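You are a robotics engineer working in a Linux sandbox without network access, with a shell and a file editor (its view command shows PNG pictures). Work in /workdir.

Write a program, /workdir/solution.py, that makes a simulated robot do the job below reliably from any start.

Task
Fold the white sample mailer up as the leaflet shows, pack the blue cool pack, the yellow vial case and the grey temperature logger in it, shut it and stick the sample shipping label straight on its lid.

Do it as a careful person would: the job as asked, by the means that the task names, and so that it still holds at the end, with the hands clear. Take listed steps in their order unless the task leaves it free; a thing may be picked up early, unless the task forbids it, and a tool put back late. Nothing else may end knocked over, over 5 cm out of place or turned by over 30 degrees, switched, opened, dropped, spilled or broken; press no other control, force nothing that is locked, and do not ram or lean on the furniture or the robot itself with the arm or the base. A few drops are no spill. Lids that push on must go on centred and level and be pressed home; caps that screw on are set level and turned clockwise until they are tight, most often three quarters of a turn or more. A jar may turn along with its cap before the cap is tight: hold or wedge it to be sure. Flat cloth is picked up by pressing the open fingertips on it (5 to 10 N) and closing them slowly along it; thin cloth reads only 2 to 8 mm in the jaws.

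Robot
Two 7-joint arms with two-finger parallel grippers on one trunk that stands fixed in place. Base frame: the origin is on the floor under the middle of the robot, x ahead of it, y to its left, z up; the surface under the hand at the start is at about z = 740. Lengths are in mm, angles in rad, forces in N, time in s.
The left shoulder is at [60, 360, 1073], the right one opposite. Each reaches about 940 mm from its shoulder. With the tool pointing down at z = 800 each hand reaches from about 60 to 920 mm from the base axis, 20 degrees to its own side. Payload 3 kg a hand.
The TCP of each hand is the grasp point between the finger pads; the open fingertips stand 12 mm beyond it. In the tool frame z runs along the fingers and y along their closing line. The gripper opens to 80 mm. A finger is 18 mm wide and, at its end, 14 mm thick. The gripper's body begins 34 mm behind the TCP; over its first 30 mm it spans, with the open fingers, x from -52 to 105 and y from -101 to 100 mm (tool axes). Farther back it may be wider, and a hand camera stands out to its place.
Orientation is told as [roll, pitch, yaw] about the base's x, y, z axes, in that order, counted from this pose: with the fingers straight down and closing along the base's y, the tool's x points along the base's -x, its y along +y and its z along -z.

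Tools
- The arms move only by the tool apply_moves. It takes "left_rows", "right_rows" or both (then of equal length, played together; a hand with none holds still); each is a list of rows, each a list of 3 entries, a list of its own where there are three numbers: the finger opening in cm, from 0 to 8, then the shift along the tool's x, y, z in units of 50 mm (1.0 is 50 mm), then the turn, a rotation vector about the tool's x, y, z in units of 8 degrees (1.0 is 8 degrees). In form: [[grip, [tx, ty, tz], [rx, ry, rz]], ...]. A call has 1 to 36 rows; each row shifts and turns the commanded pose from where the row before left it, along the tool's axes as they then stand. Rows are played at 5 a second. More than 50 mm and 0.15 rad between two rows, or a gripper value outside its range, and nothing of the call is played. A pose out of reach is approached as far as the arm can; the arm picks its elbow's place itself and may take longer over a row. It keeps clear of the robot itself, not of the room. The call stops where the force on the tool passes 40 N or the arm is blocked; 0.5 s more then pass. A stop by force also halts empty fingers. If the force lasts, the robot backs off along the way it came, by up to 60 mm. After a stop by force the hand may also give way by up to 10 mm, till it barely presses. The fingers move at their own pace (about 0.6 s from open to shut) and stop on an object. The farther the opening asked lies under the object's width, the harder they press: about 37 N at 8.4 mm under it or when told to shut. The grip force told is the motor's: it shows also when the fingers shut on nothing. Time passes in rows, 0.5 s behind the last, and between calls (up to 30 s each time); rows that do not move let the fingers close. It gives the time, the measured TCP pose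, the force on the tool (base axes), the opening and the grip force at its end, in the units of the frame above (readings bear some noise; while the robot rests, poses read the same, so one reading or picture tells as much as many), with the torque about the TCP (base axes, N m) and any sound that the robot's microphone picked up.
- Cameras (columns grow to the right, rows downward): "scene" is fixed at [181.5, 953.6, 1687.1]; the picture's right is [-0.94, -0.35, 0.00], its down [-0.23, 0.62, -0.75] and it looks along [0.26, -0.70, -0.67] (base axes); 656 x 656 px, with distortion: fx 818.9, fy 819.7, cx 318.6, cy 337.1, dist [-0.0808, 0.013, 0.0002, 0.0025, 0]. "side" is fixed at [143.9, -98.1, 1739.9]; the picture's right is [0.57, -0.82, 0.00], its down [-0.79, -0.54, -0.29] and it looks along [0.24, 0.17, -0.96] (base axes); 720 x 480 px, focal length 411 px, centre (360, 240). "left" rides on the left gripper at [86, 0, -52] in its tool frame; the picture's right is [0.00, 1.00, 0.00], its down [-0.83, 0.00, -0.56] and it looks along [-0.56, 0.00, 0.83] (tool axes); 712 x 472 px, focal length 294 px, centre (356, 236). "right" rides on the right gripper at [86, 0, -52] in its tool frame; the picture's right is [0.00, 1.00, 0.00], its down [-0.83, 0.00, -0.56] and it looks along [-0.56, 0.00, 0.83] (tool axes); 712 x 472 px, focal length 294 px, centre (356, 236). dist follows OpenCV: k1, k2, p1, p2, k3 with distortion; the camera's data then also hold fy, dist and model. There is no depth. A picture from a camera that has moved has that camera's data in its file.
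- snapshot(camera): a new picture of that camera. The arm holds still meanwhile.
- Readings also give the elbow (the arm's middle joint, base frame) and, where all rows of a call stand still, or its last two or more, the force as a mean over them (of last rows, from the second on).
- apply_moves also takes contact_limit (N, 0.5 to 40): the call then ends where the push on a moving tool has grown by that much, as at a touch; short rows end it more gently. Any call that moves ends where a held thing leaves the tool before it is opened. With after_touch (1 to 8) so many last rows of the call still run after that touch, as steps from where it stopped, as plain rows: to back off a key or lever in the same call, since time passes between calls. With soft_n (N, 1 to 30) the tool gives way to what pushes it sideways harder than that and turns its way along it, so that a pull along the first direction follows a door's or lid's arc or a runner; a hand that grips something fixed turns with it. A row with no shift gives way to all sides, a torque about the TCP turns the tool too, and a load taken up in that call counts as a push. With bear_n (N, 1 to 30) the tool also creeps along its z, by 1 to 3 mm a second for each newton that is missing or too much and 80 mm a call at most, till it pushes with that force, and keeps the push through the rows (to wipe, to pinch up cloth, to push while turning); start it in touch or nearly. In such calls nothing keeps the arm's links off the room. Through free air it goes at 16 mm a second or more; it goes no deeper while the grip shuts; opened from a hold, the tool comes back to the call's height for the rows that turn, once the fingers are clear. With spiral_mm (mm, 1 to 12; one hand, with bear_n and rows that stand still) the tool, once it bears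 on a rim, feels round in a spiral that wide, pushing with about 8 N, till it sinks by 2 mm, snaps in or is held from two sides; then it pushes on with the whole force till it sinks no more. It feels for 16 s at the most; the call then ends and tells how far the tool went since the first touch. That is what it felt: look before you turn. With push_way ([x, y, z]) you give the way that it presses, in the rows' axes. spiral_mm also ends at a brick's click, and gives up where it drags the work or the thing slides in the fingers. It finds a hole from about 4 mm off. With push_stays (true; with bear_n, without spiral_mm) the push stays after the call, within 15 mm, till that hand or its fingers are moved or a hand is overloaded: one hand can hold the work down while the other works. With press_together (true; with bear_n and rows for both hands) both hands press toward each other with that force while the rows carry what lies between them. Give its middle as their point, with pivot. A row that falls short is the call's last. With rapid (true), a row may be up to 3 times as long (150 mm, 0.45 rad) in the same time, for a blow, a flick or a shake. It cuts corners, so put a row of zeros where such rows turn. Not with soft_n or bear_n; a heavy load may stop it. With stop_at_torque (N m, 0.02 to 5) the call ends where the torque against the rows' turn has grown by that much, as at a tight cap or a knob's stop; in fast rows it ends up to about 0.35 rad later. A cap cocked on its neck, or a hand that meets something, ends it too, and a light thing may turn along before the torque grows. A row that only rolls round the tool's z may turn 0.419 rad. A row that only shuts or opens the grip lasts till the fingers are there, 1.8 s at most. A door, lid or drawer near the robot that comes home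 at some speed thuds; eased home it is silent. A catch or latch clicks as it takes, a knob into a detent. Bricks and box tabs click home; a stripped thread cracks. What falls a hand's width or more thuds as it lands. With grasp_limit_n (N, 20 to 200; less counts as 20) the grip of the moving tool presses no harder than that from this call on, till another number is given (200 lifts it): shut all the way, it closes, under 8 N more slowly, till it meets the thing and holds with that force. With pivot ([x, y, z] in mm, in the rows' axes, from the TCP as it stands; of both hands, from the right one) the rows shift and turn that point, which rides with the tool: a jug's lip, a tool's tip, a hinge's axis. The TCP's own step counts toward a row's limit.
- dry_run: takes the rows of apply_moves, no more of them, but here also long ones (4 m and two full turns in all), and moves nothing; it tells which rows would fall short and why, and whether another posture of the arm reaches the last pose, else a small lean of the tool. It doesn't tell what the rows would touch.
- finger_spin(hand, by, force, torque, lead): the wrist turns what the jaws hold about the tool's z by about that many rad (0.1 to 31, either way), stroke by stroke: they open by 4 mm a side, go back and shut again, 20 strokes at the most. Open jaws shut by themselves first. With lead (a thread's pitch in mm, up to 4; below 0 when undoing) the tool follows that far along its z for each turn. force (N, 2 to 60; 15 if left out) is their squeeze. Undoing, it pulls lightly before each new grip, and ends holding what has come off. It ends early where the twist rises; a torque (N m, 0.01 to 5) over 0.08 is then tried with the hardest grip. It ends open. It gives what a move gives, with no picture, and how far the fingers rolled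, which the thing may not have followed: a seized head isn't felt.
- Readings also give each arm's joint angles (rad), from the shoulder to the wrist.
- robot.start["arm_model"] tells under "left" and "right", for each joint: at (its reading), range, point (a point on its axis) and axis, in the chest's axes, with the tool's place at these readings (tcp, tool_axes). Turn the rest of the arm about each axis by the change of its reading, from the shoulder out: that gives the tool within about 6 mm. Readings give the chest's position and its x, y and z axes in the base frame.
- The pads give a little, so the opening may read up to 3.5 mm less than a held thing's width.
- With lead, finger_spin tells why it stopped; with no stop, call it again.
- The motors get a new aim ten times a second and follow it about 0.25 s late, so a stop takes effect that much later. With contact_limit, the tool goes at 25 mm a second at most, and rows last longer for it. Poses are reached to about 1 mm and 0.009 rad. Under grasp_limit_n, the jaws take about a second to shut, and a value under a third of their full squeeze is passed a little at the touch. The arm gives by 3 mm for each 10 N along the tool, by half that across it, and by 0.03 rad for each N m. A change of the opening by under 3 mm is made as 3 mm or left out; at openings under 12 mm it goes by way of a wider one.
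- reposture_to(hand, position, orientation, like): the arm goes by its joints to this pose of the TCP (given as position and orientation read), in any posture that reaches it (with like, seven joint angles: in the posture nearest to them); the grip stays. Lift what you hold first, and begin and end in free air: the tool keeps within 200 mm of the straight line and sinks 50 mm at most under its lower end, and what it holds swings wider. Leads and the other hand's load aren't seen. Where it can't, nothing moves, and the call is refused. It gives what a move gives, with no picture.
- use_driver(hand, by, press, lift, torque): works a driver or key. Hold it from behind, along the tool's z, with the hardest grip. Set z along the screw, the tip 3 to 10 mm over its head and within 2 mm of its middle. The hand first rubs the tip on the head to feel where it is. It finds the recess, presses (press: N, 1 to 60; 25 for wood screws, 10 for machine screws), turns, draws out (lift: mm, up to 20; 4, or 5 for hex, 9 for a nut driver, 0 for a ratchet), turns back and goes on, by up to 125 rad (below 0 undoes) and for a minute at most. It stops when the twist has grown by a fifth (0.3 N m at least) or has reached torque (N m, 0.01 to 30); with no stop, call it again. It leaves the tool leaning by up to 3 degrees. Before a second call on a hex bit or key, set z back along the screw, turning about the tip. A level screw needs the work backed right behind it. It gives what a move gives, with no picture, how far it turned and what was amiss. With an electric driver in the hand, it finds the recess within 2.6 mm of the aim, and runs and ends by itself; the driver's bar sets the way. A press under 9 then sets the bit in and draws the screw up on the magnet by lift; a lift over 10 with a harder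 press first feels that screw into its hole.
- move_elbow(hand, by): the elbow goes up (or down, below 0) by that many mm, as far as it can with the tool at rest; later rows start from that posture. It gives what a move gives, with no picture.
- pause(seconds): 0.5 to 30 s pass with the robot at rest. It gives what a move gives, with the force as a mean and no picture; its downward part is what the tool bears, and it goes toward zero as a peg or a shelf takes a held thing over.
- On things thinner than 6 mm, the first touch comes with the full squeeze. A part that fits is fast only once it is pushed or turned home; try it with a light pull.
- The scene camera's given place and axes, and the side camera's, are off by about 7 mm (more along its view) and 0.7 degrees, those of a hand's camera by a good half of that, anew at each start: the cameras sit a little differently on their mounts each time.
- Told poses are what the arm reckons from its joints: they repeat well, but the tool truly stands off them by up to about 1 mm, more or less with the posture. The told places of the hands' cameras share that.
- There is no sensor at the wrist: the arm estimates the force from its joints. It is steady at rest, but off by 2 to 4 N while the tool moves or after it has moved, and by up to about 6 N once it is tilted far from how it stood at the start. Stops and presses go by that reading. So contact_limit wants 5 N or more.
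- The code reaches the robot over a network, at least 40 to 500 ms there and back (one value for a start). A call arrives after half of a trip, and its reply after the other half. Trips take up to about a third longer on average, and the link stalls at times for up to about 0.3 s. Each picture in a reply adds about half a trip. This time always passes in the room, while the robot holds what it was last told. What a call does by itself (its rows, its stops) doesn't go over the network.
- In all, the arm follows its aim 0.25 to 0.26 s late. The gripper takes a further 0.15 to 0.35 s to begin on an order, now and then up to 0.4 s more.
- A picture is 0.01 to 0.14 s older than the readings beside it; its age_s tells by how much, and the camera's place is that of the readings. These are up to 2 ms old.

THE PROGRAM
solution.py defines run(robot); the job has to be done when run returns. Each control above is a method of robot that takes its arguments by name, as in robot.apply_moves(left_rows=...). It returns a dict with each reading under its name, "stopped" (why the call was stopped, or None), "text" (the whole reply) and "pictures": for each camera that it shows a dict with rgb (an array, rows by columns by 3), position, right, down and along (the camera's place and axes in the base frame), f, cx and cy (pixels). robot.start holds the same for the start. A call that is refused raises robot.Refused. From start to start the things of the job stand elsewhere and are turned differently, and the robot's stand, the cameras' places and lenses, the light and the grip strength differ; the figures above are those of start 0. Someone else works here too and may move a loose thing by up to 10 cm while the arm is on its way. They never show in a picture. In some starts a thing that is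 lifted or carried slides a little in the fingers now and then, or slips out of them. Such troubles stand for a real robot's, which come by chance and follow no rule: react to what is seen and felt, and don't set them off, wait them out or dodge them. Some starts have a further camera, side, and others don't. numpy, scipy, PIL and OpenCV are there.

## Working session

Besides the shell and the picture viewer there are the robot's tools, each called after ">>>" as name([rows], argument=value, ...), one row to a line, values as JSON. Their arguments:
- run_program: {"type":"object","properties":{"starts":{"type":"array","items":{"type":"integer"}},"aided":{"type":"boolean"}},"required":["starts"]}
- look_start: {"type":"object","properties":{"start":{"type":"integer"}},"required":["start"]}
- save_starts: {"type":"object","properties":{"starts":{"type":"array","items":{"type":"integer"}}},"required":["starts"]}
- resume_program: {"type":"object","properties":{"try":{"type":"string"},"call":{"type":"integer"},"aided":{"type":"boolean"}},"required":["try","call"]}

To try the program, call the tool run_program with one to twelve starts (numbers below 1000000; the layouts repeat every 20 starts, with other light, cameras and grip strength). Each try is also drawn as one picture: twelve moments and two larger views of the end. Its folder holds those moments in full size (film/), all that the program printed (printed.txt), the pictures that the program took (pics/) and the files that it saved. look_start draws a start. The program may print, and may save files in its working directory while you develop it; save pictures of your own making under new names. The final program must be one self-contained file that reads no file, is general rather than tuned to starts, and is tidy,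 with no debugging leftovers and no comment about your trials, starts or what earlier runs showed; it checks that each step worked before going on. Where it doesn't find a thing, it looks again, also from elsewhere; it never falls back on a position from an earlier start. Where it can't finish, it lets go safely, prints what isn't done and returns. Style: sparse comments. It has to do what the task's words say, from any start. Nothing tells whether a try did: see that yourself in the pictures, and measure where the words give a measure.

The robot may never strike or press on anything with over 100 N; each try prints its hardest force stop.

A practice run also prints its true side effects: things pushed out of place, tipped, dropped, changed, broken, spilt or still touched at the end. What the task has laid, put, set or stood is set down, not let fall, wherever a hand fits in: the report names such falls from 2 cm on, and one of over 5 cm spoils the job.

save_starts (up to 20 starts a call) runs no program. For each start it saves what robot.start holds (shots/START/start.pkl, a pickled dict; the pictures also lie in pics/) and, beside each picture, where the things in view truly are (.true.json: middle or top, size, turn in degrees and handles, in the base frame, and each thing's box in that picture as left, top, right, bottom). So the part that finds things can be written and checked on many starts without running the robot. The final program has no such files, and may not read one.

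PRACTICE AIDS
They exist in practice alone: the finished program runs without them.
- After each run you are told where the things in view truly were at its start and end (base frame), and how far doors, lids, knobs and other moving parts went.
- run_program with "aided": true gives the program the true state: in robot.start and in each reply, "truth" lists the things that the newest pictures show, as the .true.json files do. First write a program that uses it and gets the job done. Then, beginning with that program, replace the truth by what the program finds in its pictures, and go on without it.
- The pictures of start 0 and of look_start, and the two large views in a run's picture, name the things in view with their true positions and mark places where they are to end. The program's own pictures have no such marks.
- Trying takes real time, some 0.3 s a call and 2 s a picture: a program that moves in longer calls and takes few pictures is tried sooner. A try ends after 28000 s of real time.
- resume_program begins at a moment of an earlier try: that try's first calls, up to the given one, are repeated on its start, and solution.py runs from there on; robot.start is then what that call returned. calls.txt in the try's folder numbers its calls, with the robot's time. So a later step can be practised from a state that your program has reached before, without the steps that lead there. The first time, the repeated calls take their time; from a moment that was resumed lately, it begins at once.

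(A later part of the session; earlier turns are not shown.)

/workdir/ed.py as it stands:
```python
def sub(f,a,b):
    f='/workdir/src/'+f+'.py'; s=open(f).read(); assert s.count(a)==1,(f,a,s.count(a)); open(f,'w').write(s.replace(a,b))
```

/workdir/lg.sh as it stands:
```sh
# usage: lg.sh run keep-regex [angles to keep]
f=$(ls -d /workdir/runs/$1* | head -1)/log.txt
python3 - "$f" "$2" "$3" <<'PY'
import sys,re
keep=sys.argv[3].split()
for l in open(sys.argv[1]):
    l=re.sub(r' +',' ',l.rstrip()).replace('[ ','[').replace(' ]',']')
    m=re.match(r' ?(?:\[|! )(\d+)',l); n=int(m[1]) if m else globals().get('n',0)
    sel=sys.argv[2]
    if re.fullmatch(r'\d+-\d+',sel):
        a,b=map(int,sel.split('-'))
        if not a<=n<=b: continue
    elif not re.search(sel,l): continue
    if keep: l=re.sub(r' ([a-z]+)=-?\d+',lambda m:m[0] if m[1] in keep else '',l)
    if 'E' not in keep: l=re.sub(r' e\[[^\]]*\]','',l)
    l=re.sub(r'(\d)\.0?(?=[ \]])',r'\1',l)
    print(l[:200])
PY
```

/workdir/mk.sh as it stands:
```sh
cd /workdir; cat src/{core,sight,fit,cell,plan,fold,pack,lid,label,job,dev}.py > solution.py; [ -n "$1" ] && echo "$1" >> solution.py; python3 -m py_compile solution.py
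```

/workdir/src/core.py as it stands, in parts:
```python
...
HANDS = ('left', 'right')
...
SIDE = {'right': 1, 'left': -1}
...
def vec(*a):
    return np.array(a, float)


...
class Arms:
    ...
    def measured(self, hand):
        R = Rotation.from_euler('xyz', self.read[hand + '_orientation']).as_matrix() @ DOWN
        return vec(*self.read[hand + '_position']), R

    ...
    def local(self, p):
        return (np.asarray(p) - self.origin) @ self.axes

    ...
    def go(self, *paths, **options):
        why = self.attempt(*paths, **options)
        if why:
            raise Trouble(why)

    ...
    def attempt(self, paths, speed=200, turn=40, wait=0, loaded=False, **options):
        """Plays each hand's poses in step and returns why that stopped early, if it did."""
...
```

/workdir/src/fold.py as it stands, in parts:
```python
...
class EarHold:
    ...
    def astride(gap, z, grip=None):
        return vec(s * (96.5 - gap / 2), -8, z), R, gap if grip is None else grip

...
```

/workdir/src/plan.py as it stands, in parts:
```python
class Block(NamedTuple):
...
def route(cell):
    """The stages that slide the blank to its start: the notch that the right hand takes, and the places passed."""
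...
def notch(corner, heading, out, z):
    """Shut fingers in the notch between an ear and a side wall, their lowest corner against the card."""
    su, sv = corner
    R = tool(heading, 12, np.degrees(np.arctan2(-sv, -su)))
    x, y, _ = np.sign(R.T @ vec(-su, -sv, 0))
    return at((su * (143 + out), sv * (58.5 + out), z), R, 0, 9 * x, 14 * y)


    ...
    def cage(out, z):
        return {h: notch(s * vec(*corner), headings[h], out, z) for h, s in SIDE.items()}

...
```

```bash
cd /workdir; ./lg.sh 105_start149 "48-56" "E" | cut -c1-190; ./lg.sh 105_start159 "49-55" "E" | cut -c1-190;  ./lg.sh 105_start159 "66-72" "E" | cut -c1-190; ./lg.sh 104_start156 "62-68" "E" | cut -c1-190; cat src/plan.py
```

```text
[50 slide_blank:944] l[-161.4 -71.6 20.6] e[-0.5 -0.1 -0.8] F[2 1 -1] g0 r[160.6 71.4 20.6] e[-0.4 -0 -0.8] F[-2 1 2] g0 | box [0.1 -0 1] y-0.5 t0
[51 slide_blank:945] l[-161.8 -71.5 15.4] e[-0.8 -0.1 2] F[1 -3 5] g0 r[160.5 71.7 15.4] e[-0.4 0.3 2] F[0 -1 10] g0 | box [0.1 -0 1] y-0.5 t0
[52 slide_blank:946] l[-156 -65.6 15.3] e[-1 -0.1 0.5] F[-2 -3 3] g0 r[155.9 67 15.3] e[1 1.6 0.5] F[2 2 8] g0 | box [0.1 -0 1] y-0.5 t0
 ! 53 stopped in row 13 (right hand): the force on the tool passed its limit at 40 N
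[53 slide_blank:948] l[-203.3 -120.2 15.7] e[-39 48.1 0.9] F[-1 -4 6] g0 r[105.8 28.6 16.7] e[38.2 -46.8 1.9] F[3 4 3] g9 | box [-51.6 -38.9 2] y0.5 t0
[54 slide_blank:952] l[-202.1 -120.2 165.9] e[1.2 -0 0.2] F[-1 0 0] g0 r[104.2 28.1 165.7] e[-1.6 -0.5 -1] F[0 0 1] g0 | box [-49.4 -39.1 2] y0.5 t0
[55 both_sides:784] l[-137.6 -21.2 211.8] e[1.4 0.2 0.2] F[1 1 1] g80 r[137.2 -21 210.6] e[-1.8 0.4 -1] F[1 0 1] g80 | box [2 7.2 2] y-23 t0
 fit reach 14 worth 0.24 [498.7 -1.5 265.1]
[50 slide_blank:944] l[-161 -70.7 21.8] e[-0.1 0.7 0.4] F[0 1 0] g0 r[161.4 71.5 21.4] e[0.5 0.1 -0] F[-1 -1 -1] g0 | box [-0 1.2 1] y0.1 t0
[51 slide_blank:945] l[-160.5 -70.7 15.1] e[0.4 0.7 1.7] F[1 -1 3] g0 r[161.6 71.2 15.2] e[0.6 -0.3 1.8] F[0 1 4] g0 | box [-0 1.2 1] y0.1 t0
[52 slide_blank:946] l[-154.5 -64.7 15.4] e[0.5 0.8 0.6] F[1 -1 0] g0 r[155.6 66.2 15.5] e[0.7 0.7 0.7] F[3 3 2] g0 | box [-0 1.2 1] y0.1 t0
 ! 53 stopped in row 17 (right hand): the force on the tool passed its limit at 40 N
[53 slide_blank:948] l[-209.9 -135.1 15.1] e[-26.8 30.8 0.3] F[0 0 0] g0 r[78.5 44.4 16.7] e[28 -31.8 1.9] F[0 3 1] g0 | box [-67.1 -40.5 2] y7.1 t0
[54 slide_blank:952] l[-209.3 -134.1 165.1] e[0.6 1 0] F[-1 1 -2] g0 r[77.1 44.3 165.4] e[-1.4 -0.1 -1.3] F[-2 1 -2] g0 | box [-67.1 -40.5 2] y7.1 t0
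[55 both_sides:784] l[-138.8 -21.2 211.8] e[0.2 0.3 0.2] F[0 -1 -1] g80 r[137.7 -21.3 210.5] e[-1.3 0.2 -1.1] F[-2 2 -1] g80 | box [1 4.3 2] y-16 t0
 fit reach 14 worth 0.27 [429.9 6.3 265.6]
[67 slide_blank:944] l[-160.9 -71.4 21.5] e[0 -0 0.1] F[1 0 0] g0 r[160.9 71.9 20.9] e[-0 0.4 -0.5] F[-1 2 -1] g0 | box [0.1 0.7 2] y-0.3 t0
[68 slide_blank:945] l[-161.1 -71.1 15.3] e[-0.2 0.4 1.9] F[0 -1 4] g0 r[160.4 71.8 15.3] e[-0.6 0.4 1.9] F[2 -1 4] g0 | box [0.1 0.7 2] y-0.3 t0
[69 slide_blank:946] l[-155.2 -66.1 15.2] e[-0.3 -0.7 0.4] F[-3 -4 4] g0 r[155.2 66.8 15.2] e[0.3 1.4 0.4] F[2 4 1] g0 | box [0.1 0.7 2] y-0.3 t0
 ! 70 stopped in row 9 (right hand): the force on the tool passed its limit at 40 N
[70 slide_blank:948] l[-140.6 -96.4 15.4] e[-9.5 12.4 0.6] F[-1 -1 -2] g0 r[142.5 89.6 16.9] e[10.8 -11.7 2.1] F[0 2 1] g2 | box [-1.6 -0.8 2] y9.7 t0
[71 slide_blank:952] l[-140.9 -95.8 165.6] e[-0.4 0.5 0.2] F[0 2 -2] g0 r[139.9 88.8 164.7] e[-2.6 -0.8 -2.2] F[0 1 -2] g0 | box [-1.3 -1.7 2] y9.7 t0
[72 both_sides:784] l[-139.3 -20.2 212] e[-0.3 1.3 0.4] F[-1 0 1] g80 r[136.3 -21.5 209.7] e[-2.7 -0 -1.9] F[-2 3 0] g80 | box [-1 2.3 2] y-6 t0
 = 0.91 [445.9 1 263.7] err [-0 0.1] 0.3
[63 slide_blank:944] l[155.7 -76.2 21.7] e[-0.2 0.3 0.3] F[-1 0 0] g0 r[-160.6 71.9 20.5] e[0.3 0.4 -0.9] F[2 -1 0] g0 | box [1 0.2 1] y0.3 t0
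[64 slide_blank:945] l[155.7 -76.2 15.1] e[-0.2 0.3 1.7] F[1 0 5] g0 r[-160.8 71.5 14.9] e[0.2 0 1.5] F[1 3 8] g0 | box [1 0.2 1] y0.3 t0
[65 slide_blank:946] l[149.9 -69.7 15.3] e[-0.1 0.8 0.5] F[-1 1 1] g0 r[-155.1 66.5 14.9] e[-0.1 1.1 0.1] F[-2 3 4] g0 | box [1 0.2 2] y0.3 t0
 ! 66 stopped in row 31 (right hand): the force on the tool passed its limit at 40 N
[66 slide_blank:948] l[286.9 51.2 15.6] e[6.6 -20.4 0.8] F[4 0 2] g0 r[-44.7 116.1 15.8] e[8 51.1 1] F[-6 0 5] g8 | box [125.9 83.9 2] y13.3 t0
[67 slide_blank:952] l[286 51.2 165.7] e[-0.9 -0 0.1] F[-2 1 1] g0 r[-42.5 115.8 164.3] e[2.2 -0.3 -1.5] F[1 1 0] g0 | box [125.1 84.5 2] y13.3 t0
[68 both_sides:784] l[-138.8 -20.4 212] e[0.2 1 0.4] F[2 0 0] g80 r[136.8 -21.7 211.1] e[-2.2 -0.3 -0.5] F[0 -1 0] g80 | box [-1 -57.8 2] y-132 t0
 fit reach 14 worth 0.17 [558.3 -15 181.8]


class Block(NamedTuple):
    middle: np.ndarray
    axes: np.ndarray
    half: np.ndarray


def block(place, *ranges, lean=0):
    low, high = vec(*ranges).T
    return Block(placed(rot(X, lean) @ (low + high) / 2, place), rot(Z, place[2]) @ rot(X, lean), (high - low) / 2)


def cloud(*boxes):
    return np.vstack([np.stack(np.meshgrid(*[span(a, b, 13) for a, b in ranges]), -1).reshape(-1, 3) for ranges in boxes])


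def room(points, blocks):
    """The least distance from the points to the blocks, below zero if they overlap."""
    gaps = [np.abs((points - b.middle) @ b.axes) - b.half for b in blocks]
    return min((np.linalg.norm(np.maximum(d, 0), axis=1) + np.minimum(d.max(1), 0)).min() for d in gaps)


PALM = cloud(((-30, 30), (-101, 101), (-112, -34)), ((-52, -30), (-16, 16), (-79, -45)),
             ((30, 106), (-12, 12), (-80, -50)), ((-60, 60), (-60, 60), (-250, -112)))
BLANK = [((-217, 217), (-58, 58), (0, 3)), ((-143, 143), (-114, 217), (0, 3)), ((-78, 78), (217, 276), (0, 3))]
STANDING = ((-135, 135), (-60, 100), (0, 225))
OPEN_BOX = [((-98, 98), (-60, 62), (0, 62)), ((-135, 135), (50, 100), (55, 225))]


def hand_room(pose, place, blocks):
    p, R, grip = pose
    fingers = cloud(*[((-9, 9), (s * grip / 2, s * (grip / 2 + 15)), (-34, TIP)) for s in (-1, 1)])
    return room(placed(p + np.vstack([PALM, fingers]) @ R.T, place), blocks)


def fixtures(cell):
    feeder = spot(cell.feeder)
    return [block(feeder, (-60, 60), (-17, 102), (0, 76)), block(feeder, (-36, 36), (-41, 0), (70, 80)),
            block(spot(cell.leaflet), (-215, 215), (-3, 40), (0, 300), lean=-26.6)]


def loose(cell, but=None):
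    return [block(spot(place), *ITEMS[name].ranges) for name, place in cell.places.items() if name != but]


def choose_places(cell):
    """Where the blank is to hang over the edge and where the box is to stand, with room for the hands beside the feeder."""
    feeder = placed(cloud(FEEDER.ranges, ((-35, 35), (-40, 0), (75, 75))), spot(cell.feeder))

    def beside(x, y, *sweeps):
        return next(p for p in ((x, b, -90) for b in count(y, 5)) if room(feeder, [block(p, *s, (0, 90)) for s in sweeps]) > 12)

    def unease(place):
        x, y, _ = place
        return max(0, 560 - np.hypot(x - 60, y - 360)) + 0.5 * max(0, np.hypot(x - 60, y + 360) - 670) + max(0, 490 - x) + 0.1 * abs(x - near)

    near = cell.edge + 93
    cell.start = beside(near, 40 if near < 370 else 0, ((0, 303), (-60, 45)), ((0, 235), (-120, 280)))
    homes = [beside(x, -20, ((0, 372), (-42, 26)), ((0, 302), (-120, 220))) for x in np.arange(near, 561, 5)]
    behind, leaflet = cloud(((-170, 170), (100, 216), (45, 45))), fixtures(cell)[-1:]
    cell.home = min((home for home in homes if room(placed(behind, home), leaflet) > 8), key=unease, default=cell.start)


def route(cell):
    """The stages that slide the blank to its start: the notch that the right hand takes, and the places passed."""
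    (x, y, yaw), stages, blocks = spot(cell.box), [], fixtures(cell)
    while True:
        turn, options = wrap(cell.start[2] - yaw), []
        for su, sv in ((1, 1), (1, -1), (-1, 1), (-1, -1)):
            skew = wrap(yaw + np.degrees(np.arctan2(-58.5 * sv, -143 * su)) - 90)
            part = np.clip(skew + turn, -70, 70) - skew
            if abs(skew) > 74:
                continue
            a, b = (max(cell.start[0], cell.edge + 22 + 154 * abs(sin(s))) for s in (skew, skew + part))
            places = [(x + (a - x) * t, y + (cell.start[1] - y) * t, yaw) for t in (0, 0.5)]
            places += [(a + (b - a) * t, cell.start[1], yaw + part * t) for t in span(0, 1, 8 / max(abs(part), 8))]
            cost, headings = 5 * abs(turn - part) + 0.2 * abs(skew), {}
            for hand, s in SIDE.items():
                def trouble(heading):
                    gap = min(hand_room(notch((s * su, s * sv), heading, 6, 0), place, blocks) for place in places[::2])
                    return 10 * max(0, 20 - gap) + max(30, abs(wrap(yaw + part / 2 + heading - 180 - 30 * s)))
                headings[hand] = min((0, 90, 180, 270), key=trouble)
                cost += trouble(headings[hand])
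            options.append((cost, (su, sv), headings, places))
        stages.append(min(options, key=lambda option: option[0])[1:])
        x, y, yaw = stages[-1][-1][-1]
        if abs(wrap(cell.start[2] - yaw)) < 1 or len(stages) > 3:
            return stages


def notch(corner, heading, out, z):
    """Shut fingers in the notch between an ear and a side wall, their lowest corner against the card."""
    su, sv = corner
    R = tool(heading, 12, np.degrees(np.arctan2(-sv, -su)))
    x, y, _ = np.sign(R.T @ vec(-su, -sv, 0))
    return at((su * (143 + out), sv * (58.5 + out), z), R, 0, 9 * x, 14 * y)


def slide_blank(cell):
    """Cages the flat blank between two opposite notches and slides it through one stage."""
    corner, headings, places = route(cell)[0]

    def cage(out, z):
        return {h: notch(s * vec(*corner), headings[h], out, z) for h, s in SIDE.items()}

    def shifted(pose, x, y, yaw):
        return turned(pose, 0 * Z, Z, yaw - cell.yaw, cell.local((x, y, TABLE)))

    cell.go({h: [cage(25, 200)[h], cage(6, 110)[h]] for h in HANDS})
    for hand in HANDS:
        cell.glance(hand)
    cell.go(cage(6, 6), 120)
    cell.go(cage(6, -2), 6)
    cell.go(cage(0, -0.6), 10)
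    cell.box.update(zip(PLACE, places[-1]))
    if not cell.attempt({h: [shifted(pose, *place) for place in places[1:]] for h, pose in cage(0, -0.6).items()}, 40, 12):
        cell.frame(*places[-1])
        cell.attempt(cage(5, 0), 20)
    cell.trails = {h: [] for h in HANDS}
    cell.go({h: raised(cell.pose(h), 150) for h in HANDS})


def work_area(cell):
    """What the blank and the fingers will sweep at the height of the items."""
    passed = [place for *_, places in route(cell) for place in places]
    return [block(cell.start, (-232, 232), (-120, 300), (0, 25)), block(cell.start, (0, 295), (-20, 20), (0, 25)),
            block(cell.home, (-240, 240), (-90, 120), (0, 25)),
            *[block(place, *ranges) for place in passed for ranges in BLANK + [((-185, 185), (-100, 100), (0, 25))]]]
```

```bash
cd /workdir; ./lg.sh 105_start126 "366-372" "E" | cut -c1-170; grep "#" runs/105_start126/log.txt | cut -c1-220; ./lg.sh 105_start126 "397-403" "E" | cut -c1-170; ./lg.sh 104_start143 "35-40" "E" | cut -c1-170;  ./lg.sh 105_start126 "52-56" "E" | cut -c1-170; cat src/label.py
```

```text
[367 take:1286] r[-13.6 1.2 119.7] e[0.4 1.2 0.4] F[0 -1 0] g80 | box [-349.2 229.9 1] y-36.5 t0
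[369 take:1292] r[-14.2 -0.2 53.3] e[-0.2 -0.2 -1] F[0 -1 -1] g59 | box [-348.3 231.9 1] y-37 t0
 ! 370 stopped in row 7 (right hand): the force on the tool changed by as much as was asked; the commanded pose now lies on the row's line, as far along as the tool got
[370 take:1293] r[-14.2 0.7 28] e[-0.2 0.7 8.7] F[-1 1 2] g59 | box [-348.3 231.9 1] y-37 t0
packing the logger: stopped in row 7 (right hand): the force on the tool changed by as much as was asked; the commanded pose now lies on the row's line, as far along as t
[371 back_out:274] l[-634.6 405.4 272] e[-0.1 -0.3 -0.3] F[1 0 -2] g80 | box [-348.3 231.9 1] y-37 t0
[372 retreat:830] l[-634.6 405.4 272] e[-0.2 -0.2 -0.3] F[1 0 -2] g80 | box [-348.3 231.9 1] y-37 t0
  # after cool pack: [-664.4  462.     8. ] y150 t0 vial case: [-499.   608.6    9. ] y49 t0 logger: [-87.7  -5.3   8. ] y1 t0 label: [-27.4 153.9  75. ] y-41 t0
  # after cool pack: [-42.5  -3.2  11. ] y-91 t0 vial case: [-277.   269.8    9. ] y85 t0 logger: [419.9  23.9   8. ] y37 t0 label: [373.  187.5  75. ] y-5 t0
  # after cool pack: [-42.6  -3.3  11. ] y-91 t0 vial case: [46.5 -0.4 12. ] y90 t0 logger: [419.8  24.    8. ] y37 t0 label: [372.8 187.6  75. ] y-5 t0
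  # after cool pack: [-42.3  -3.7  11. ] y-91 t0 vial case: [46.8 -0.9 12. ] y90 t0 logger: [ 3.8 -1.3 11. ] y89 t0 label: [373.3 186.8  75. ] y-5 t0
  # after cool pack: [-42.6  -4.2  11. ] y-90 t0 vial case: [46.4 -2.  12. ] y90 t0 logger: [ 3.4 -1.6 11. ] y90 t0 label: [20.4 -2.3 60. ] y1 t2
  # after cool pack: [-43.3  -3.3  11. ] y-90 t0 vial case: [46.7 -2.2 12. ] y90 t0 logger: [ 2.7 -1.8 11. ] y90 t0 label: [19.7 -2.6 59. ] y1 t2
[397 pack:1387] r[-13.7 -0.4 104.9] e[0.3 -0.4 -0.4] F[1 1 -2] g35 | box [-311.2 196.1 1] y-36.5 t0
[398 pack:1397] r[3 -22.9 101.9] e[1 1.1 -2.4] F[0 0 -1] g35 | box [2.6 -1.1 1] y0.3 t0
[399 pack:1398] r[3.6 -12.7 47.2] e[1.6 1.3 -2.6] F[-1 0 0] g35 | box [2.6 -1.1 1] y0.3 t0
 ! 400 stopped in row 4 (right hand): the force on the tool changed by as much as was asked; the commanded pose now lies on the row's line, as far along as the tool got
[400 pack:1399] r[3.3 -12.8 33.2] e[1.3 1.2 -1.6] F[1 -1 1] g35 | box [2.6 -1.1 1] y0.3 t0
[401 pack:1400] r[3.3 -12.8 33.2] e[-0 0 0] F[0 -1 0] g43 | box [2.6 -1.1 1] y0.3 t0
[402 pack:1404] r[2.9 -24 104.3] e[0.9 -0 -0] F[1 0 -2] g43 | box [2.6 -1.1 1] y0.3 t0
[403 pack:1405] r[59.7 -70.4 211.8] e[-0.3 -0.4 -0.5] F[0 0 -1] g80 | box [2.6 -1.1 1] y0.3 t0
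[35 take:1264] l[14.4 -0 118.6] e[0.4 -0 -0.7] F[0 -1 1] g80 | box [223.7 231.4 1] y57.8 t0
[37 take:1270] l[14 -0.1 54.8] e[-0 -0.1 0.5] F[-1 -1 0] g74 | box [224.3 234.5 1] y58.1 t0
 ! 38 stopped in row 7 (left hand): the force on the tool changed by as much as was asked; the commanded pose now lies on the row's line, as far along as the tool got
[38 take:1271] l[13.9 0.4 28.4] e[-0.1 0.4 9.1] F[1 0 4] g74 | box [224.3 234.5 1] y58.1 t0
clearing the bench: stopped in row 7 (left hand): the force on the tool changed by as much as was asked; the commanded pose now lies on the row's line, as far along as th
[39 back_out:274] l[13.7 0.2 28.1] e[-0.3 0.2 3.8] F[1 -1 10] g74 | box [224.3 234.5 1] y58.1 t0
[40 back_out:274] l[13.8 -0.8 33.5] e[-0.2 -0.8 -0.8] F[0 -1 0] g74 | box [224.3 234.5 1] y58.1 t0
[52 take:1294] r[-0.2 0.1 19.5] e[-0.2 0.1 0.2] F[0 0 -1] g65 | box [-268.7 199 1] y-27.5 t0
[53 set_aside:1343] r[-88 -5.1 26.9] e[-0.4 0.2 -0.4] F[0 -1 0] g65 | box [-268.7 199 1] y-27.5 t0
 ! 54 stopped in row 2 (right hand): the force on the tool changed by as much as was asked; the commanded pose now lies on the row's line, as far along as the tool got
[54 set_aside:1345] r[-87.8 -5.5 19.2] e[-0.2 -0.2 -0.1] F[0 0 1] g65 | box [-268.7 199 1] y-27.5 t0
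[55 set_aside:1346] r[-87.9 -5.6 19.1] e[-0.1 -0.1 -0.1] F[0 0 0] g80 | box [-268.7 199 1] y-27.5 t0
[56 set_aside:1347] r[-87.3 -5.2 234.2] e[0.4 0.1 -0.1] F[1 -1 0] g80 | box [-268.7 199 1] y-27.5 t0
 # after cool pack: [-664.4 462 8] y150 t0 vial case: [-499 608.6 9] y49 t0 logger: [-87.7 -5.3 8] y1 t0 label: [-27.4 153.9 75] y-41 t0
STEP 1 folding the front wall call 56


LABEL_U, LID_TOP, LID_SLOPE = 20, 59.5, 2.5
SLANT, SAG, HANGING = tool(0, 58, -90), rot(X, -37), vec(0, 32.4, -24)


def label_pose(u, v, z, grip=0):
    return at((u, v, z), SLANT, grip)


def printed_on(place, u, z, views):
    """Whether the label's print shows at both ends of the place where it should lie."""
    ends = [grid(np.arange(u - 28, u + 28), np.arange(v - 12, v + 12), z) for v in (-23, 26)]
    return any(min(view.ink(placed(end, place)) for end in ends) > 0.07 for view in views)


def peel_label(cell):
    """Pinches the label's free end and draws it off the feeder, if it is still there."""
    def peeling(v, z, grip=0):
        return at((0, v, z), tool(0, 44, -90), grip)

    cell.travel({'left': aside('left', -90)}, 200)
    cell.frame(*spot(cell.feeder))
    cell.travel({'right': at((0, -20, 190), tool(-90), 80)}, 200)
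    cell.sync('right')
    view = cell.snap('right')
    cell.feeder = locate(FEEDER, cell.feeder, [view], (105, 105), range(-30, 31, 6))[1]
    cell.frame(*spot(cell.feeder))
    if printed_on(spot(cell.feeder), 0, 75, [view]):
        cell.fly('right', peeling(-50, 102, 32), peeling(-23, 76), peeling(-55, 115))
        cell.sync('right')
        cell.go({'right': peeling(-23, 76, 32)}, 40)
        cell.attempt({'right': peeling(-24, 77, 15)}, wait=2)
        cell.laden = 'right'
        cell.attempt({'right': peeling(-28, 84)}, wait=4, grasp_limit_n=25)
        for v, z in ((-40, 92), (-55, 115), (-55, 160)):
            cell.attempt({'right': peeling(v, z)}, 40)


def inspect_label(cell):
    """Shows the label to the left camera; gives a function that corrects a pose for how it hangs in the fingers."""
    shown = label_pose(160, -22, 135)
    cell.frame(*spot(cell.box))
    cell.fly('right', shown, label_pose(LABEL_U, -25, 100))
    cell.go({'left': [at((0, 40, 260), tool(120), 80), at((160, 40, 250), tool(90), 80)]})
    views, plane = [cell.snap('left')], (placed(shown[0] + HANGING, spot(cell.box)), cell.axes @ SAG)
    found = [refine(LABEL, dict(x=x, y=y, yaw=yaw, plane=plane), views, PLACE) for x in (0, -8, 8) for y in (0, -8, 8) for yaw in (0, -10, 10)]
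    best = max(found, key=lambda state: merit(LABEL, state, views))
    if merit(LABEL, best, views) < 0.5:
        raise Trouble('the label is not in the hand')
    off = SAG @ vec(best['x'], best['y'], 0)
    return lambda pose: turned(pose, pose[0] + HANGING + off, SAG[:, 2], -best['yaw'], -off)


def lay_label(cell):
    """Lays the label's far end on the lid and pins it there, so that the glue lets go of the finger."""
    def laying(v, z, grip=0):
        return corrected(label_pose(LABEL_U, v, LID_TOP + z, grip))

    def pinning(u, v, z):
        return foot((LABEL_U + u, v, LID_TOP + z), tool(-30, 55, 150), 0)

    peel_label(cell)
    corrected = inspect_label(cell)
    cell.go({'left': [at((-120, 20, 250), tool(180), 0), pinning(-170, 20, 90)]}, 150)
    cell.glance('left')
    cell.go({'right': laying(-22, 80)}, 120, wait=3)
    cell.go({'right': [laying(*p) for p in ((-19, 46), (-20, 39), (-23, 29), (-25, 21), (-26, 16))]}, 30)
    cell.go({'left': pinning(-50, 25, 20)}, 100)
    for v in (25, 13):
        if cell.pushes:
            cell.ease('left', 16)
        cell.go({'left': pinning(0, v, 11)}, 60)
        cell.go({'left': pinning(0, v, 1)}, 12)
        cell.bear('left', 12)
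    cell.go({'right': laying(-26, 19, 12)}, wait=3)
    cell.attempt({'right': [laying(v, z, 12) for v, z in ((-32, 20), (-42, 20), (-62, 23))]}, 12)
    cell.ease('left')
    cell.go({'left': pinning(-90, 20, 70)}, 100)
    if printed_on(spot(cell.box), LABEL_U, LID_TOP, [cell.snap('left')]):
        cell.laden = None
    cell.go({'right': [laying(-70, 60), at((200, -40, 200), tool(0), 0)]}, 100)


def press_label(cell):
    """Dabs the label down from its far end to its near one, along the middle and then along both sides."""
    def dab(v, z):
        return at((LABEL_U, v, LID_TOP + v * sin(LID_SLOPE) + z), tool(-90, LID_SLOPE, -90), grip)

    cell.travel({'left': aside('left', -90)}, 200)
    for grip in (0, 38):
        cell.go({'right': dab(32, 15)}, 120, wait=3)
        for v in span(32, -32, 10):
            cell.go({'right': [dab(v, 4), dab(v, -5)]}, 15, wait=2)
            cell.go({'right': dab(v, 4)}, 30)
    cell.pressed = spot(cell.box)
```

```bash
cd /workdir; cp -r src old/src_105; python3 - <<'E'
from ed import sub
sub('fold','''        """The jaws shut with the tabs free to slide over the base, then ease so that the inner wall can be pushed down."""
        for pose in astride(24, 32), astride(10, 34, 0):
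''','''        """The palm flattens the wall's top, the jaws shut with the tabs clear of the base, then ease for the push down."""
        for pose in astride(36, 17), astride(36, 32), astride(24, 32), astride(10, 34, 0):
''')
sub('fold','''    cell.attempt({hand: astride(36, 30)}, 8, wait=4)
''','')
sub('plan','''    def cage(out, z):
        return {h: notch(s * vec(*corner), headings[h], out, z) for h, s in SIDE.items()}
''','''    def cage(out, z):
        return {h: notch(s * vec(*corner), headings[h], out, bench[h] + z) for h, s in SIDE.items()}
''')
sub('plan','''    corner, headings, places = route(cell)[0]
''','''    corner, headings, places = route(cell)[0]
    bench = dict.fromkeys(HANDS, 0)
''')
sub('plan','''    cell.go(cage(0, -0.6), 10)
''','''    bench = {h: min(1, cell.local(cell.measured(h)[0])[2] - pose[0][2]) for h, pose in cage(6, 0).items()}
    cell.go(cage(0, 0.6), 10)
''')
sub('plan','cage(0, -0.6).items()','cage(0, 0.6).items()')
sub('plan','cell.attempt(cage(5, 0), 20)','cell.attempt(cage(5, 1), 20)')
E
bash mk.sh; grep -n "def slide_blank" -A26 src/plan.py | tail -18; grep -h "slide_blank:94[56]" runs/10[45]*/log.txt | grep -o "e\[[^]]*\]" | awk '{print $NF}' | tr -d ']' | sort -n | uniq -c | tr '\n' ' '
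```

```text
109-        return turned(pose, 0 * Z, Z, yaw - cell.yaw, cell.local((x, y, TABLE)))
110-
111-    cell.go({h: [cage(25, 200)[h], cage(6, 110)[h]] for h in HANDS})
112-    for hand in HANDS:
113-        cell.glance(hand)
114-    cell.go(cage(6, 6), 120)
115-    cell.go(cage(6, -2), 6)
116-    bench = {h: min(1, cell.local(cell.measured(h)[0])[2] - pose[0][2]) for h, pose in cage(6, 0).items()}
117-    cell.go(cage(0, 0.6), 10)
118-    cell.box.update(zip(PLACE, places[-1]))
119-    if not cell.attempt({h: [shifted(pose, *place) for place in places[1:]] for h, pose in cage(0, 0.6).items()}, 40, 12):
120-        cell.frame(*places[-1])
121-        cell.attempt(cage(5, 1), 20)
122-    cell.trails = {h: [] for h in HANDS}
123-    cell.go({h: raised(cell.pose(h), 150) for h in HANDS})
124-
125-
126-def work_area(cell):
     11        3 0.1       2 0.2       3 0.3      13 0.4      21 0.5      10 0.6       5 0.7       4 0.8       4 0.9       3 1.4       3 1.5       2 1.6      12 1.7      14 1.8      15 1.9       5 2.1       4 2.2       1 2.4       1 2.8 
```

>>> run_program(starts=[152,149,159,156,160,162,168,170,175,177,179,173], aided=true)

```text
start 152: the program ran to its end; ended at 1275 s after 574 calls; force stops 0; side effects: none; picture: runs/106_start152/film.png
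truly, at the start (base frame, mm): white sample mailer middle [388.0, -9.0, 741.0], turned -87.0 degrees; blue cool pack middle [393.0, 365.0, 748.0], turned -131.0 degrees; white sample mailer inside top [392.0, -9.0, 743.0], turned -87.0 degrees; yellow vial case middle [517.0, 300.0, 749.0], turned 43.0 degrees; grey temperature logger middle [356.0, -286.0, 748.0], turned -38.0 degrees; sample shipping label middle [507.0, -257.0, 815.0], turned -81.0 degrees; label feeder middle [549.0, -250.0, 777.0], turned -81.0 degrees; white sample mailer right lid wing middle [563.0, -104.0, 741.0], turned to 0.0 degrees (shut 90.0, open 0.0); white sample mailer right back ear middle [478.0, -120.0, 741.0], turned to 0.0 degrees (shut 90.0, open 0.0); mailer leaflet middle [791.0, 142.0, 873.0], turned -92.0 degrees; white sample mailer left lid wing middle [553.0, 102.0, 741.0], turned to 0.0 degrees (shut 90.0, open 0.0); white sample mailer right inner wall middle [397.0, -195.0, 741.0], turned to 0.0 degrees (shut 90.0, open 0.0); white sample mailer left back ear middle [466.0, 110.0, 741.0], turned to 0.0 degrees (shut 90.0, open 0.0); white sample mailer right wall top middle [395.0, -164.0, 741.0], turned to 0.0 degrees (shut 90.0, open 0.0); white sample mailer left inner wall middle [379.0, 177.0, 741.0], turned to 0.0 degrees (shut 90.0, open 0.0); white sample mailer tuck flap middle [637.0, 3.0, 741.0], turned to -0.0 degrees (shut 90.0, open 0.0)
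truly, at the end (base frame, mm): white sample mailer middle [480.0, 184.0, 741.0], turned -90.0 degrees; blue cool pack middle [475.0, 228.0, 751.0], turned 180.0 degrees; white sample mailer inside top [484.0, 184.0, 743.0], turned -90.0 degrees; yellow vial case middle [477.0, 136.0, 752.0], turned 1.0 degrees; grey temperature logger middle [477.0, 181.0, 751.0], turned 1.0 degrees; sample shipping label middle [477.0, 162.0, 799.0], turned -89.0 degrees; white sample mailer left wall top middle [479.0, 274.0, 799.0], turned to 93.8 degrees (shut 90.0, open 0.0); white sample mailer right wall top middle [481.0, 93.0, 800.0], turned to 90.3 degrees (shut 90.0, open 0.0); white sample mailer left lid wing middle [480.0, 262.0, 776.0], turned to 99.8 degrees (shut 90.0, open 0.0); white sample mailer left outer wall middle [479.0, 277.0, 771.0], turned to 89.5 degrees (shut 90.0, open 0.0); white sample mailer left front ear middle [447.0, 274.0, 769.0], turned to 89.5 degrees (shut 90.0, open 0.0); white sample mailer right lid wing middle [481.0, 101.0, 776.0], turned to 89.2 degrees (shut 90.0, open 0.0); white sample mailer left inner wall middle [479.0, 270.0, 771.0], turned to 85.5 degrees (shut 90.0, open 0.0); white sample mailer right outer wall middle [481.0, 90.0, 771.0], turned to 89.5 degrees (shut 90.0, open 0.0); white sample mailer right front ear middle [449.0, 93.0, 769.0], turned to 89.5 degrees (shut 90.0, open 0.0); white sample mailer right inner wall middle [481.0, 97.0, 771.0], turned to 89.0 degrees (shut 90.0, open 0.0)
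truly, parts that move: white sample mailer right lid wing turns from 90 (shut) to 0 (open) degrees: 0 at the start, -1.8 to 155.6 on the way, 89.2 at the end; white sample mailer right back ear turns from 90 (shut) to 0 (open) degrees: 0 at the start, -1.8 to 143.4 on the way, 89.5 at the end; white sample mailer left lid wing turns from 90 (shut) to 0 (open) degrees: 0 at the start, 0 to 172 on the way, 99.8 at the end; white sample mailer right inner wall turns from 90 (shut) to 0 (open) degrees: 0 at the start, 0 to 110 on the way, 89 at the end; white sample mailer left back ear turns from 90 (shut) to 0 (open) degrees: 0 at the start, -1.8 to 144.6 on the way, 89.5 at the end; white sample mailer right wall top turns from 90 (shut) to 0 (open) degrees: 0 at the start, -0.2 to 98.9 on the way, 90.3 at the end; white sample mailer left inner wall turns from 90 (shut) to 0 (open) degrees: 0 at the start, 0 to 110.1 on the way, 85.5 at the end; white sample mailer tuck flap turns from 90 (shut) to 0 (open) degrees: -0 at the start, -0 to 114.5 on the way, 88 at the end
DONE

start 149: the program ran to its end; ended at 1203 s after 577 calls; force stops 0; side effects: none; picture: runs/106_start149/film.png
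truly, at the start (base frame, mm): white sample mailer middle [518.0, -63.0, 741.0], turned -114.0 degrees; blue cool pack middle [581.0, 329.0, 748.0], turned -156.0 degrees; white sample mailer inside top [522.0, -65.0, 743.0], turned -114.0 degrees; yellow vial case middle [709.0, 121.0, 749.0], turned 87.0 degrees; grey temperature logger middle [471.0, -332.0, 748.0], turned -167.0 degrees; sample shipping label middle [644.0, -321.0, 815.0], turned -123.0 degrees; white sample mailer right inner wall middle [443.0, -234.0, 741.0], turned to 0.0 degrees (shut 90.0, open 0.0); white sample mailer right wall top middle [456.0, -205.0, 741.0], turned to 0.0 degrees (shut 90.0, open 0.0); white sample mailer left inner wall middle [593.0, 108.0, 741.0], turned to 0.0 degrees (shut 90.0, open 0.0); white sample mailer right back ear middle [549.0, -202.0, 741.0], turned to 0.0 degrees (shut 90.0, open 0.0); label feeder middle [680.0, -344.0, 777.0], turned -123.0 degrees; white sample mailer right outer wall middle [469.0, -176.0, 741.0], turned to -0.0 degrees (shut 90.0, open 0.0); white sample mailer left wall top middle [580.0, 79.0, 741.0], turned to 0.0 degrees (shut 90.0, open 0.0); white sample mailer right lid wing middle [633.0, -226.0, 741.0], turned to 0.0 degrees (shut 90.0, open 0.0); white sample mailer left outer wall middle [567.0, 49.0, 741.0], turned to -0.0 degrees (shut 90.0, open 0.0); white sample mailer left back ear middle [641.0, 8.0, 741.0], turned to 0.0 degrees (shut 90.0, open 0.0)
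truly, at the end (base frame, mm): white sample mailer middle [529.0, 50.0, 741.0], turned -89.0 degrees; white sample mailer inside top [533.0, 50.0, 743.0], turned -89.0 degrees; yellow vial case middle [530.0, 4.0, 752.0], turned -179.0 degrees; grey temperature logger middle [527.0, 48.0, 751.0], turned -179.0 degrees; sample shipping label middle [526.0, 29.0, 799.0], turned -89.0 degrees; white sample mailer left wall top middle [526.0, 140.0, 800.0], turned to 89.8 degrees (shut 90.0, open 0.0); white sample mailer right wall top middle [531.0, -40.0, 800.0], turned to 89.6 degrees (shut 90.0, open 0.0); white sample mailer left lid wing middle [527.0, 128.0, 776.0], turned to 99.9 degrees (shut 90.0, open 0.0); white sample mailer left outer wall middle [526.0, 143.0, 771.0], turned to 89.5 degrees (shut 90.0, open 0.0); white sample mailer left front ear middle [495.0, 139.0, 769.0], turned to 89.5 degrees (shut 90.0, open 0.0); white sample mailer left inner wall middle [526.0, 136.0, 771.0], turned to 89.5 degrees (shut 90.0, open 0.0); white sample mailer right lid wing middle [531.0, -30.0, 776.0], turned to 95.4 degrees (shut 90.0, open 0.0); white sample mailer right outer wall middle [531.0, -44.0, 771.0], turned to 89.5 degrees (shut 90.0, open 0.0); white sample mailer right front ear middle [499.0, -41.0, 769.0], turned to 89.5 degrees (shut 90.0, open 0.0); white sample mailer right inner wall middle [531.0, -37.0, 771.0], turned to 89.7 degrees (shut 90.0, open 0.0); white sample mailer left back ear middle [558.0, 141.0, 769.0], turned to 89.5 degrees (shut 90.0, open 0.0)
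truly, parts that move: white sample mailer right inner wall turns from 90 (shut) to 0 (open) degrees: 0 at the start, 0 to 109.4 on the way, 89.7 at the end; white sample mailer right wall top turns from 90 (shut) to 0 (open) degrees: 0 at the start, -0.2 to 98.6 on the way, 89.6 at the end; white sample mailer left inner wall turns from 90 (shut) to 0 (open) degrees: 0 at the start, 0 to 109.1 on the way, 89.5 at the end; white sample mailer right back ear turns from 90 (shut) to 0 (open) degrees: 0 at the start, -1.6 to 145.9 on the way, 89.5 at the end; white sample mailer right outer wall turns from 90 (shut) to 0 (open) degrees: -0 at the start, -0 to 90.4 on the way, 89.5 at the end; white sample mailer left wall top turns from 90 (shut) to 0 (open) degrees: 0 at the start, 0 to 98.8 on the way, 89.8 at the end; white sample mailer right lid wing turns from 90 (shut) to 0 (open) degrees: 0 at the start, -0.5 to 160 on the way, 95.4 at the end; white sample mailer left outer wall turns from 90 (shut) to 0 (open) degrees: -0 at the start, -0 to 90.4 on the way, 89.5 at the end
DONE

start 159: the program ran to its end; ended at 1335 s after 565 calls; force stops 0; side effects: none; picture: runs/106_start159/film.png
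truly, at the start (base frame, mm): white sample mailer middle [460.0, -79.0, 741.0], turned -113.0 degrees; blue cool pack middle [451.0, 214.0, 748.0], turned -174.0 degrees; white sample mailer inside top [463.0, -81.0, 743.0], turned -113.0 degrees; yellow vial case middle [619.0, 245.0, 749.0], turned 21.0 degrees; grey temperature logger middle [472.0, -433.0, 748.0], turned -126.0 degrees; sample shipping label middle [618.0, -394.0, 815.0], turned -78.0 degrees; white sample mailer right inner wall middle [386.0, -251.0, 741.0], turned to 0.0 degrees (shut 90.0, open 0.0); white sample mailer right wall top middle [399.0, -222.0, 741.0], turned to 0.0 degrees (shut 90.0, open 0.0); white sample mailer right back ear middle [492.0, -218.0, 741.0], turned to 0.0 degrees (shut 90.0, open 0.0); white sample mailer right outer wall middle [411.0, -192.0, 741.0], turned to -0.0 degrees (shut 90.0, open 0.0); white sample mailer right lid wing middle [576.0, -241.0, 741.0], turned to 0.0 degrees (shut 90.0, open 0.0); white sample mailer right front ear middle [337.0, -152.0, 741.0], turned to -0.0 degrees (shut 90.0, open 0.0); white sample mailer left inner wall middle [533.0, 93.0, 741.0], turned to 0.0 degrees (shut 90.0, open 0.0); white sample mailer left wall top middle [520.0, 63.0, 741.0], turned to 0.0 degrees (shut 90.0, open 0.0); white sample mailer back wall middle [538.0, -113.0, 741.0], turned to -0.0 degrees (shut 90.0, open 0.0); white sample mailer left back ear middle [582.0, -7.0, 741.0], turned to 0.0 degrees (shut 90.0, open 0.0)
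truly, at the end (base frame, mm): white sample mailer middle [489.0, -4.0, 741.0], turned -92.0 degrees; blue cool pack middle [487.0, 40.0, 751.0], turned 178.0 degrees; white sample mailer inside top [493.0, -4.0, 743.0], turned -92.0 degrees; yellow vial case middle [487.0, -51.0, 752.0], turned -1.0 degrees; grey temperature logger middle [488.0, -4.0, 751.0], turned 178.0 degrees; sample shipping label middle [487.0, -23.0, 799.0], turned -92.0 degrees; white sample mailer left wall top middle [492.0, 86.0, 800.0], turned to 90.5 degrees (shut 90.0, open 0.0); white sample mailer right wall top middle [487.0, -94.0, 800.0], turned to 89.1 degrees (shut 90.0, open 0.0); white sample mailer left lid wing middle [492.0, 74.0, 776.0], turned to 99.7 degrees (shut 90.0, open 0.0); white sample mailer left outer wall middle [492.0, 89.0, 771.0], turned to 89.5 degrees (shut 90.0, open 0.0); white sample mailer right lid wing middle [488.0, -86.0, 776.0], turned to 90.9 degrees (shut 90.0, open 0.0); white sample mailer left front ear middle [460.0, 87.0, 769.0], turned to 89.5 degrees (shut 90.0, open 0.0); white sample mailer left inner wall middle [492.0, 82.0, 771.0], turned to 88.8 degrees (shut 90.0, open 0.0); white sample mailer right outer wall middle [487.0, -98.0, 771.0], turned to 89.5 degrees (shut 90.0, open 0.0); white sample mailer right front ear middle [455.0, -93.0, 769.0], turned to 89.5 degrees (shut 90.0, open 0.0); white sample mailer right inner wall middle [487.0, -90.0, 771.0], turned to 90.2 degrees (shut 90.0, open 0.0)
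truly, parts that move: white sample mailer right inner wall turns from 90 (shut) to 0 (open) degrees: 0 at the start, 0 to 105.1 on the way, 90.2 at the end; white sample mailer right wall top turns from 90 (shut) to 0 (open) degrees: 0 at the start, -0.2 to 92.2 on the way, 89.1 at the end; white sample mailer right back ear turns from 90 (shut) to 0 (open) degrees: 0 at the start, -2 to 145.9 on the way, 89.5 at the end; white sample mailer right outer wall turns from 90 (shut) to 0 (open) degrees: -0 at the start, -0 to 90.4 on the way, 89.5 at the end; white sample mailer right lid wing turns from 90 (shut) to 0 (open) degrees: 0 at the start, -2.5 to 158.7 on the way, 90.9 at the end; white sample mailer right front ear turns from 90 (shut) to 0 (open) degrees: -0 at the start, -0 to 147.2 on the way, 89.5 at the end; white sample mailer left inner wall turns from 90 (shut) to 0 (open) degrees: 0 at the start, 0 to 110 on the way, 88.8 at the end; white sample mailer left wall top turns from 90 (shut) to 0 (open) degrees: 0 at the start, 0 to 99.1 on the way, 90.5 at the end
DONE

start 156: the program ran to its end; ended at 1348 s after 580 calls; force stops 0; side effects: none; picture: runs/106_start156/film.png
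truly, at the start (base frame, mm): white sample mailer middle [650.0, -53.0, 741.0], turned 125.0 degrees; blue cool pack middle [537.0, 243.0, 748.0], turned 101.0 degrees; white sample mailer inside top [647.0, -55.0, 743.0], turned 125.0 degrees; yellow vial case middle [817.0, 65.0, 749.0], turned -72.0 degrees; grey temperature logger middle [517.0, -356.0, 748.0], turned -107.0 degrees; sample shipping label middle [654.0, -437.0, 815.0], turned -64.0 degrees; white sample mailer right front ear middle [654.0, 89.0, 741.0], turned to -0.0 degrees (shut 90.0, open 0.0); white sample mailer left lid wing middle [569.0, -235.0, 741.0], turned to 0.0 degrees (shut 90.0, open 0.0); white sample mailer right outer wall middle [581.0, 48.0, 741.0], turned to -0.0 degrees (shut 90.0, open 0.0); white sample mailer right wall top middle [562.0, 74.0, 741.0], turned to 0.0 degrees (shut 90.0, open 0.0); white sample mailer front wall middle [720.0, -4.0, 741.0], turned to 0.0 degrees (shut 90.0, open 0.0); white sample mailer right inner wall middle [544.0, 100.0, 741.0], turned to 0.0 degrees (shut 90.0, open 0.0); white sample mailer left back ear middle [647.0, -195.0, 741.0], turned to 0.0 degrees (shut 90.0, open 0.0); white sample mailer lid middle [511.0, -150.0, 741.0], turned to -0.0 degrees (shut 90.0, open 0.0); white sample mailer tuck flap middle [445.0, -195.0, 741.0], turned to -0.0 degrees (shut 90.0, open 0.0); label feeder middle [693.0, -419.0, 777.0], turned -64.0 degrees
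truly, at the end (base frame, mm): white sample mailer middle [491.0, -28.0, 741.0], turned -87.0 degrees; blue cool pack middle [485.0, 17.0, 751.0], turned -178.0 degrees; white sample mailer inside top [495.0, -28.0, 743.0], turned -87.0 degrees; yellow vial case middle [491.0, -76.0, 752.0], turned 3.0 degrees; grey temperature logger middle [488.0, -29.0, 751.0], turned -178.0 degrees; sample shipping label middle [490.0, -49.0, 799.0], turned -88.0 degrees; white sample mailer left wall top middle [487.0, 62.0, 799.0], turned to 93.9 degrees (shut 90.0, open 0.0); white sample mailer right wall top middle [496.0, -118.0, 800.0], turned to 89.4 degrees (shut 90.0, open 0.0); white sample mailer left lid wing middle [488.0, 50.0, 776.0], turned to 100.3 degrees (shut 90.0, open 0.0); white sample mailer right lid wing middle [496.0, -110.0, 776.0], turned to 89.7 degrees (shut 90.0, open 0.0); white sample mailer left outer wall middle [487.0, 66.0, 771.0], turned to 89.5 degrees (shut 90.0, open 0.0); white sample mailer left front ear middle [455.0, 61.0, 769.0], turned to 89.5 degrees (shut 90.0, open 0.0); white sample mailer right outer wall middle [496.0, -121.0, 771.0], turned to 89.5 degrees (shut 90.0, open 0.0); white sample mailer left inner wall middle [487.0, 58.0, 771.0], turned to 85.4 degrees (shut 90.0, open 0.0); white sample mailer right front ear middle [464.0, -119.0, 769.0], turned to 89.5 degrees (shut 90.0, open 0.0); white sample mailer right inner wall middle [495.0, -114.0, 771.0], turned to 89.9 degrees (shut 90.0, open 0.0)
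truly, parts that move: white sample mailer right front ear turns from 90 (shut) to 0 (open) degrees: -0 at the start, -0 to 145.7 on the way, 89.5 at the end; white sample mailer left lid wing turns from 90 (shut) to 0 (open) degrees: 0 at the start, 0 to 172 on the way, 100.3 at the end; white sample mailer right outer wall turns from 90 (shut) to 0 (open) degrees: -0 at the start, -0 to 90.4 on the way, 89.5 at the end; white sample mailer right wall top turns from 90 (shut) to 0 (open) degrees: 0 at the start, -0.2 to 98.6 on the way, 89.4 at the end; white sample mailer front wall turns from 90 (shut) to 0 (open) degrees: 0 at the start, 0 to 130.7 on the way, 89.4 at the end; white sample mailer right inner wall turns from 90 (shut) to 0 (open) degrees: 0 at the start, 0 to 110.1 on the way, 89.9 at the end; white sample mailer left back ear turns from 90 (shut) to 0 (open) degrees: 0 at the start, -1.9 to 145.6 on the way, 89.5 at the end; white sample mailer lid turns from 90 (shut) to 0 (open) degrees: -0 at the start, -1.7 to 91.5 on the way, 91.5 at the end
DONE

start 160: the program ran to its end; ended at 1337 s after 579 calls; force stops 1, the hardest at 40 N; side effects: none; picture: runs/106_start160/film.png
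truly, at the start (base frame, mm): white sample mailer middle [464.0, 91.0, 741.0], turned 158.0 degrees; blue cool pack middle [446.0, 342.0, 748.0], turned -174.0 degrees; white sample mailer inside top [462.0, 88.0, 743.0], turned 158.0 degrees; yellow vial case middle [625.0, 240.0, 749.0], turned 18.0 degrees; grey temperature logger middle [388.0, -285.0, 748.0], turned -81.0 degrees; sample shipping label middle [550.0, -265.0, 815.0], turned -123.0 degrees; label feeder middle [586.0, -289.0, 777.0], turned -123.0 degrees; white sample mailer front wall middle [496.0, 170.0, 741.0], turned to 0.0 degrees (shut 90.0, open 0.0); white sample mailer right front ear middle [389.0, 212.0, 741.0], turned to -0.0 degrees (shut 90.0, open 0.0); white sample mailer left lid wing middle [496.0, -105.0, 741.0], turned to 0.0 degrees (shut 90.0, open 0.0); white sample mailer left front ear middle [602.0, 126.0, 741.0], turned to -0.0 degrees (shut 90.0, open 0.0); white sample mailer right outer wall middle [350.0, 137.0, 741.0], turned to -0.0 degrees (shut 90.0, open 0.0); white sample mailer left back ear middle [539.0, -30.0, 741.0], turned to 0.0 degrees (shut 90.0, open 0.0); white sample mailer left outer wall middle [577.0, 46.0, 741.0], turned to -0.0 degrees (shut 90.0, open 0.0); white sample mailer right wall top middle [320.0, 149.0, 741.0], turned to -0.0 degrees (shut 90.0, open 0.0); white sample mailer left wall top middle [607.0, 33.0, 741.0], turned to 0.0 degrees (shut 90.0, open 0.0)
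truly, at the end (base frame, mm): white sample mailer middle [533.0, 166.0, 741.0], turned -91.0 degrees; white sample mailer inside top [537.0, 166.0, 743.0], turned -91.0 degrees; yellow vial case middle [531.0, 119.0, 752.0], turned -1.0 degrees; grey temperature logger middle [528.0, 166.0, 751.0], turned 178.0 degrees; sample shipping label middle [529.0, 146.0, 799.0], turned -92.0 degrees; white sample mailer left wall top middle [535.0, 256.0, 800.0], turned to 89.6 degrees (shut 90.0, open 0.0); white sample mailer right wall top middle [531.0, 76.0, 800.0], turned to 88.3 degrees (shut 90.0, open 0.0); white sample mailer left lid wing middle [536.0, 244.0, 776.0], turned to 100.3 degrees (shut 90.0, open 0.0); white sample mailer left outer wall middle [535.0, 260.0, 771.0], turned to 89.5 degrees (shut 90.0, open 0.0); white sample mailer left front ear middle [503.0, 257.0, 769.0], turned to 89.5 degrees (shut 90.0, open 0.0); white sample mailer left inner wall middle [535.0, 253.0, 771.0], turned to 89.7 degrees (shut 90.0, open 0.0); white sample mailer right lid wing middle [532.0, 85.0, 776.0], turned to 93.1 degrees (shut 90.0, open 0.0); white sample mailer right outer wall middle [531.0, 73.0, 771.0], turned to 89.5 degrees (shut 90.0, open 0.0); white sample mailer right front ear middle [499.0, 77.0, 769.0], turned to 89.5 degrees (shut 90.0, open 0.0); white sample mailer right inner wall middle [531.0, 80.0, 771.0], turned to 91.0 degrees (shut 90.0, open 0.0); white sample mailer left back ear middle [566.0, 256.0, 769.0], turned to 89.5 degrees (shut 90.0, open 0.0)
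truly, parts that move: white sample mailer front wall turns from 90 (shut) to 0 (open) degrees: 0 at the start, 0 to 131 on the way, 89.4 at the end; white sample mailer right front ear turns from 90 (shut) to 0 (open) degrees: -0 at the start, -0 to 148.6 on the way, 89.5 at the end; white sample mailer left lid wing turns from 90 (shut) to 0 (open) degrees: 0 at the start, 0 to 172 on the way, 100.3 at the end; white sample mailer left front ear turns from 90 (shut) to 0 (open) degrees: -0 at the start, -0 to 144.5 on the way, 89.5 at the end; white sample mailer right outer wall turns from 90 (shut) to 0 (open) degrees: -0 at the start, -0 to 90.7 on the way, 89.5 at the end; white sample mailer left back ear turns from 90 (shut) to 0 (open) degrees: 0 at the start, -1.8 to 146.9 on the way, 89.5 at the end; white sample mailer left outer wall turns from 90 (shut) to 0 (open) degrees: -0 at the start, -0 to 90.4 on the way, 89.5 at the end; white sample mailer right wall top turns from 90 (shut) to 0 (open) degrees: -0 at the start, -0.2 to 89.2 on the way, 88.3 at the end
DONE

start 162: the program ran to its end; ended at 1097 s after 528 calls; force stops 0; side effects: none; picture: runs/106_start162/film.png
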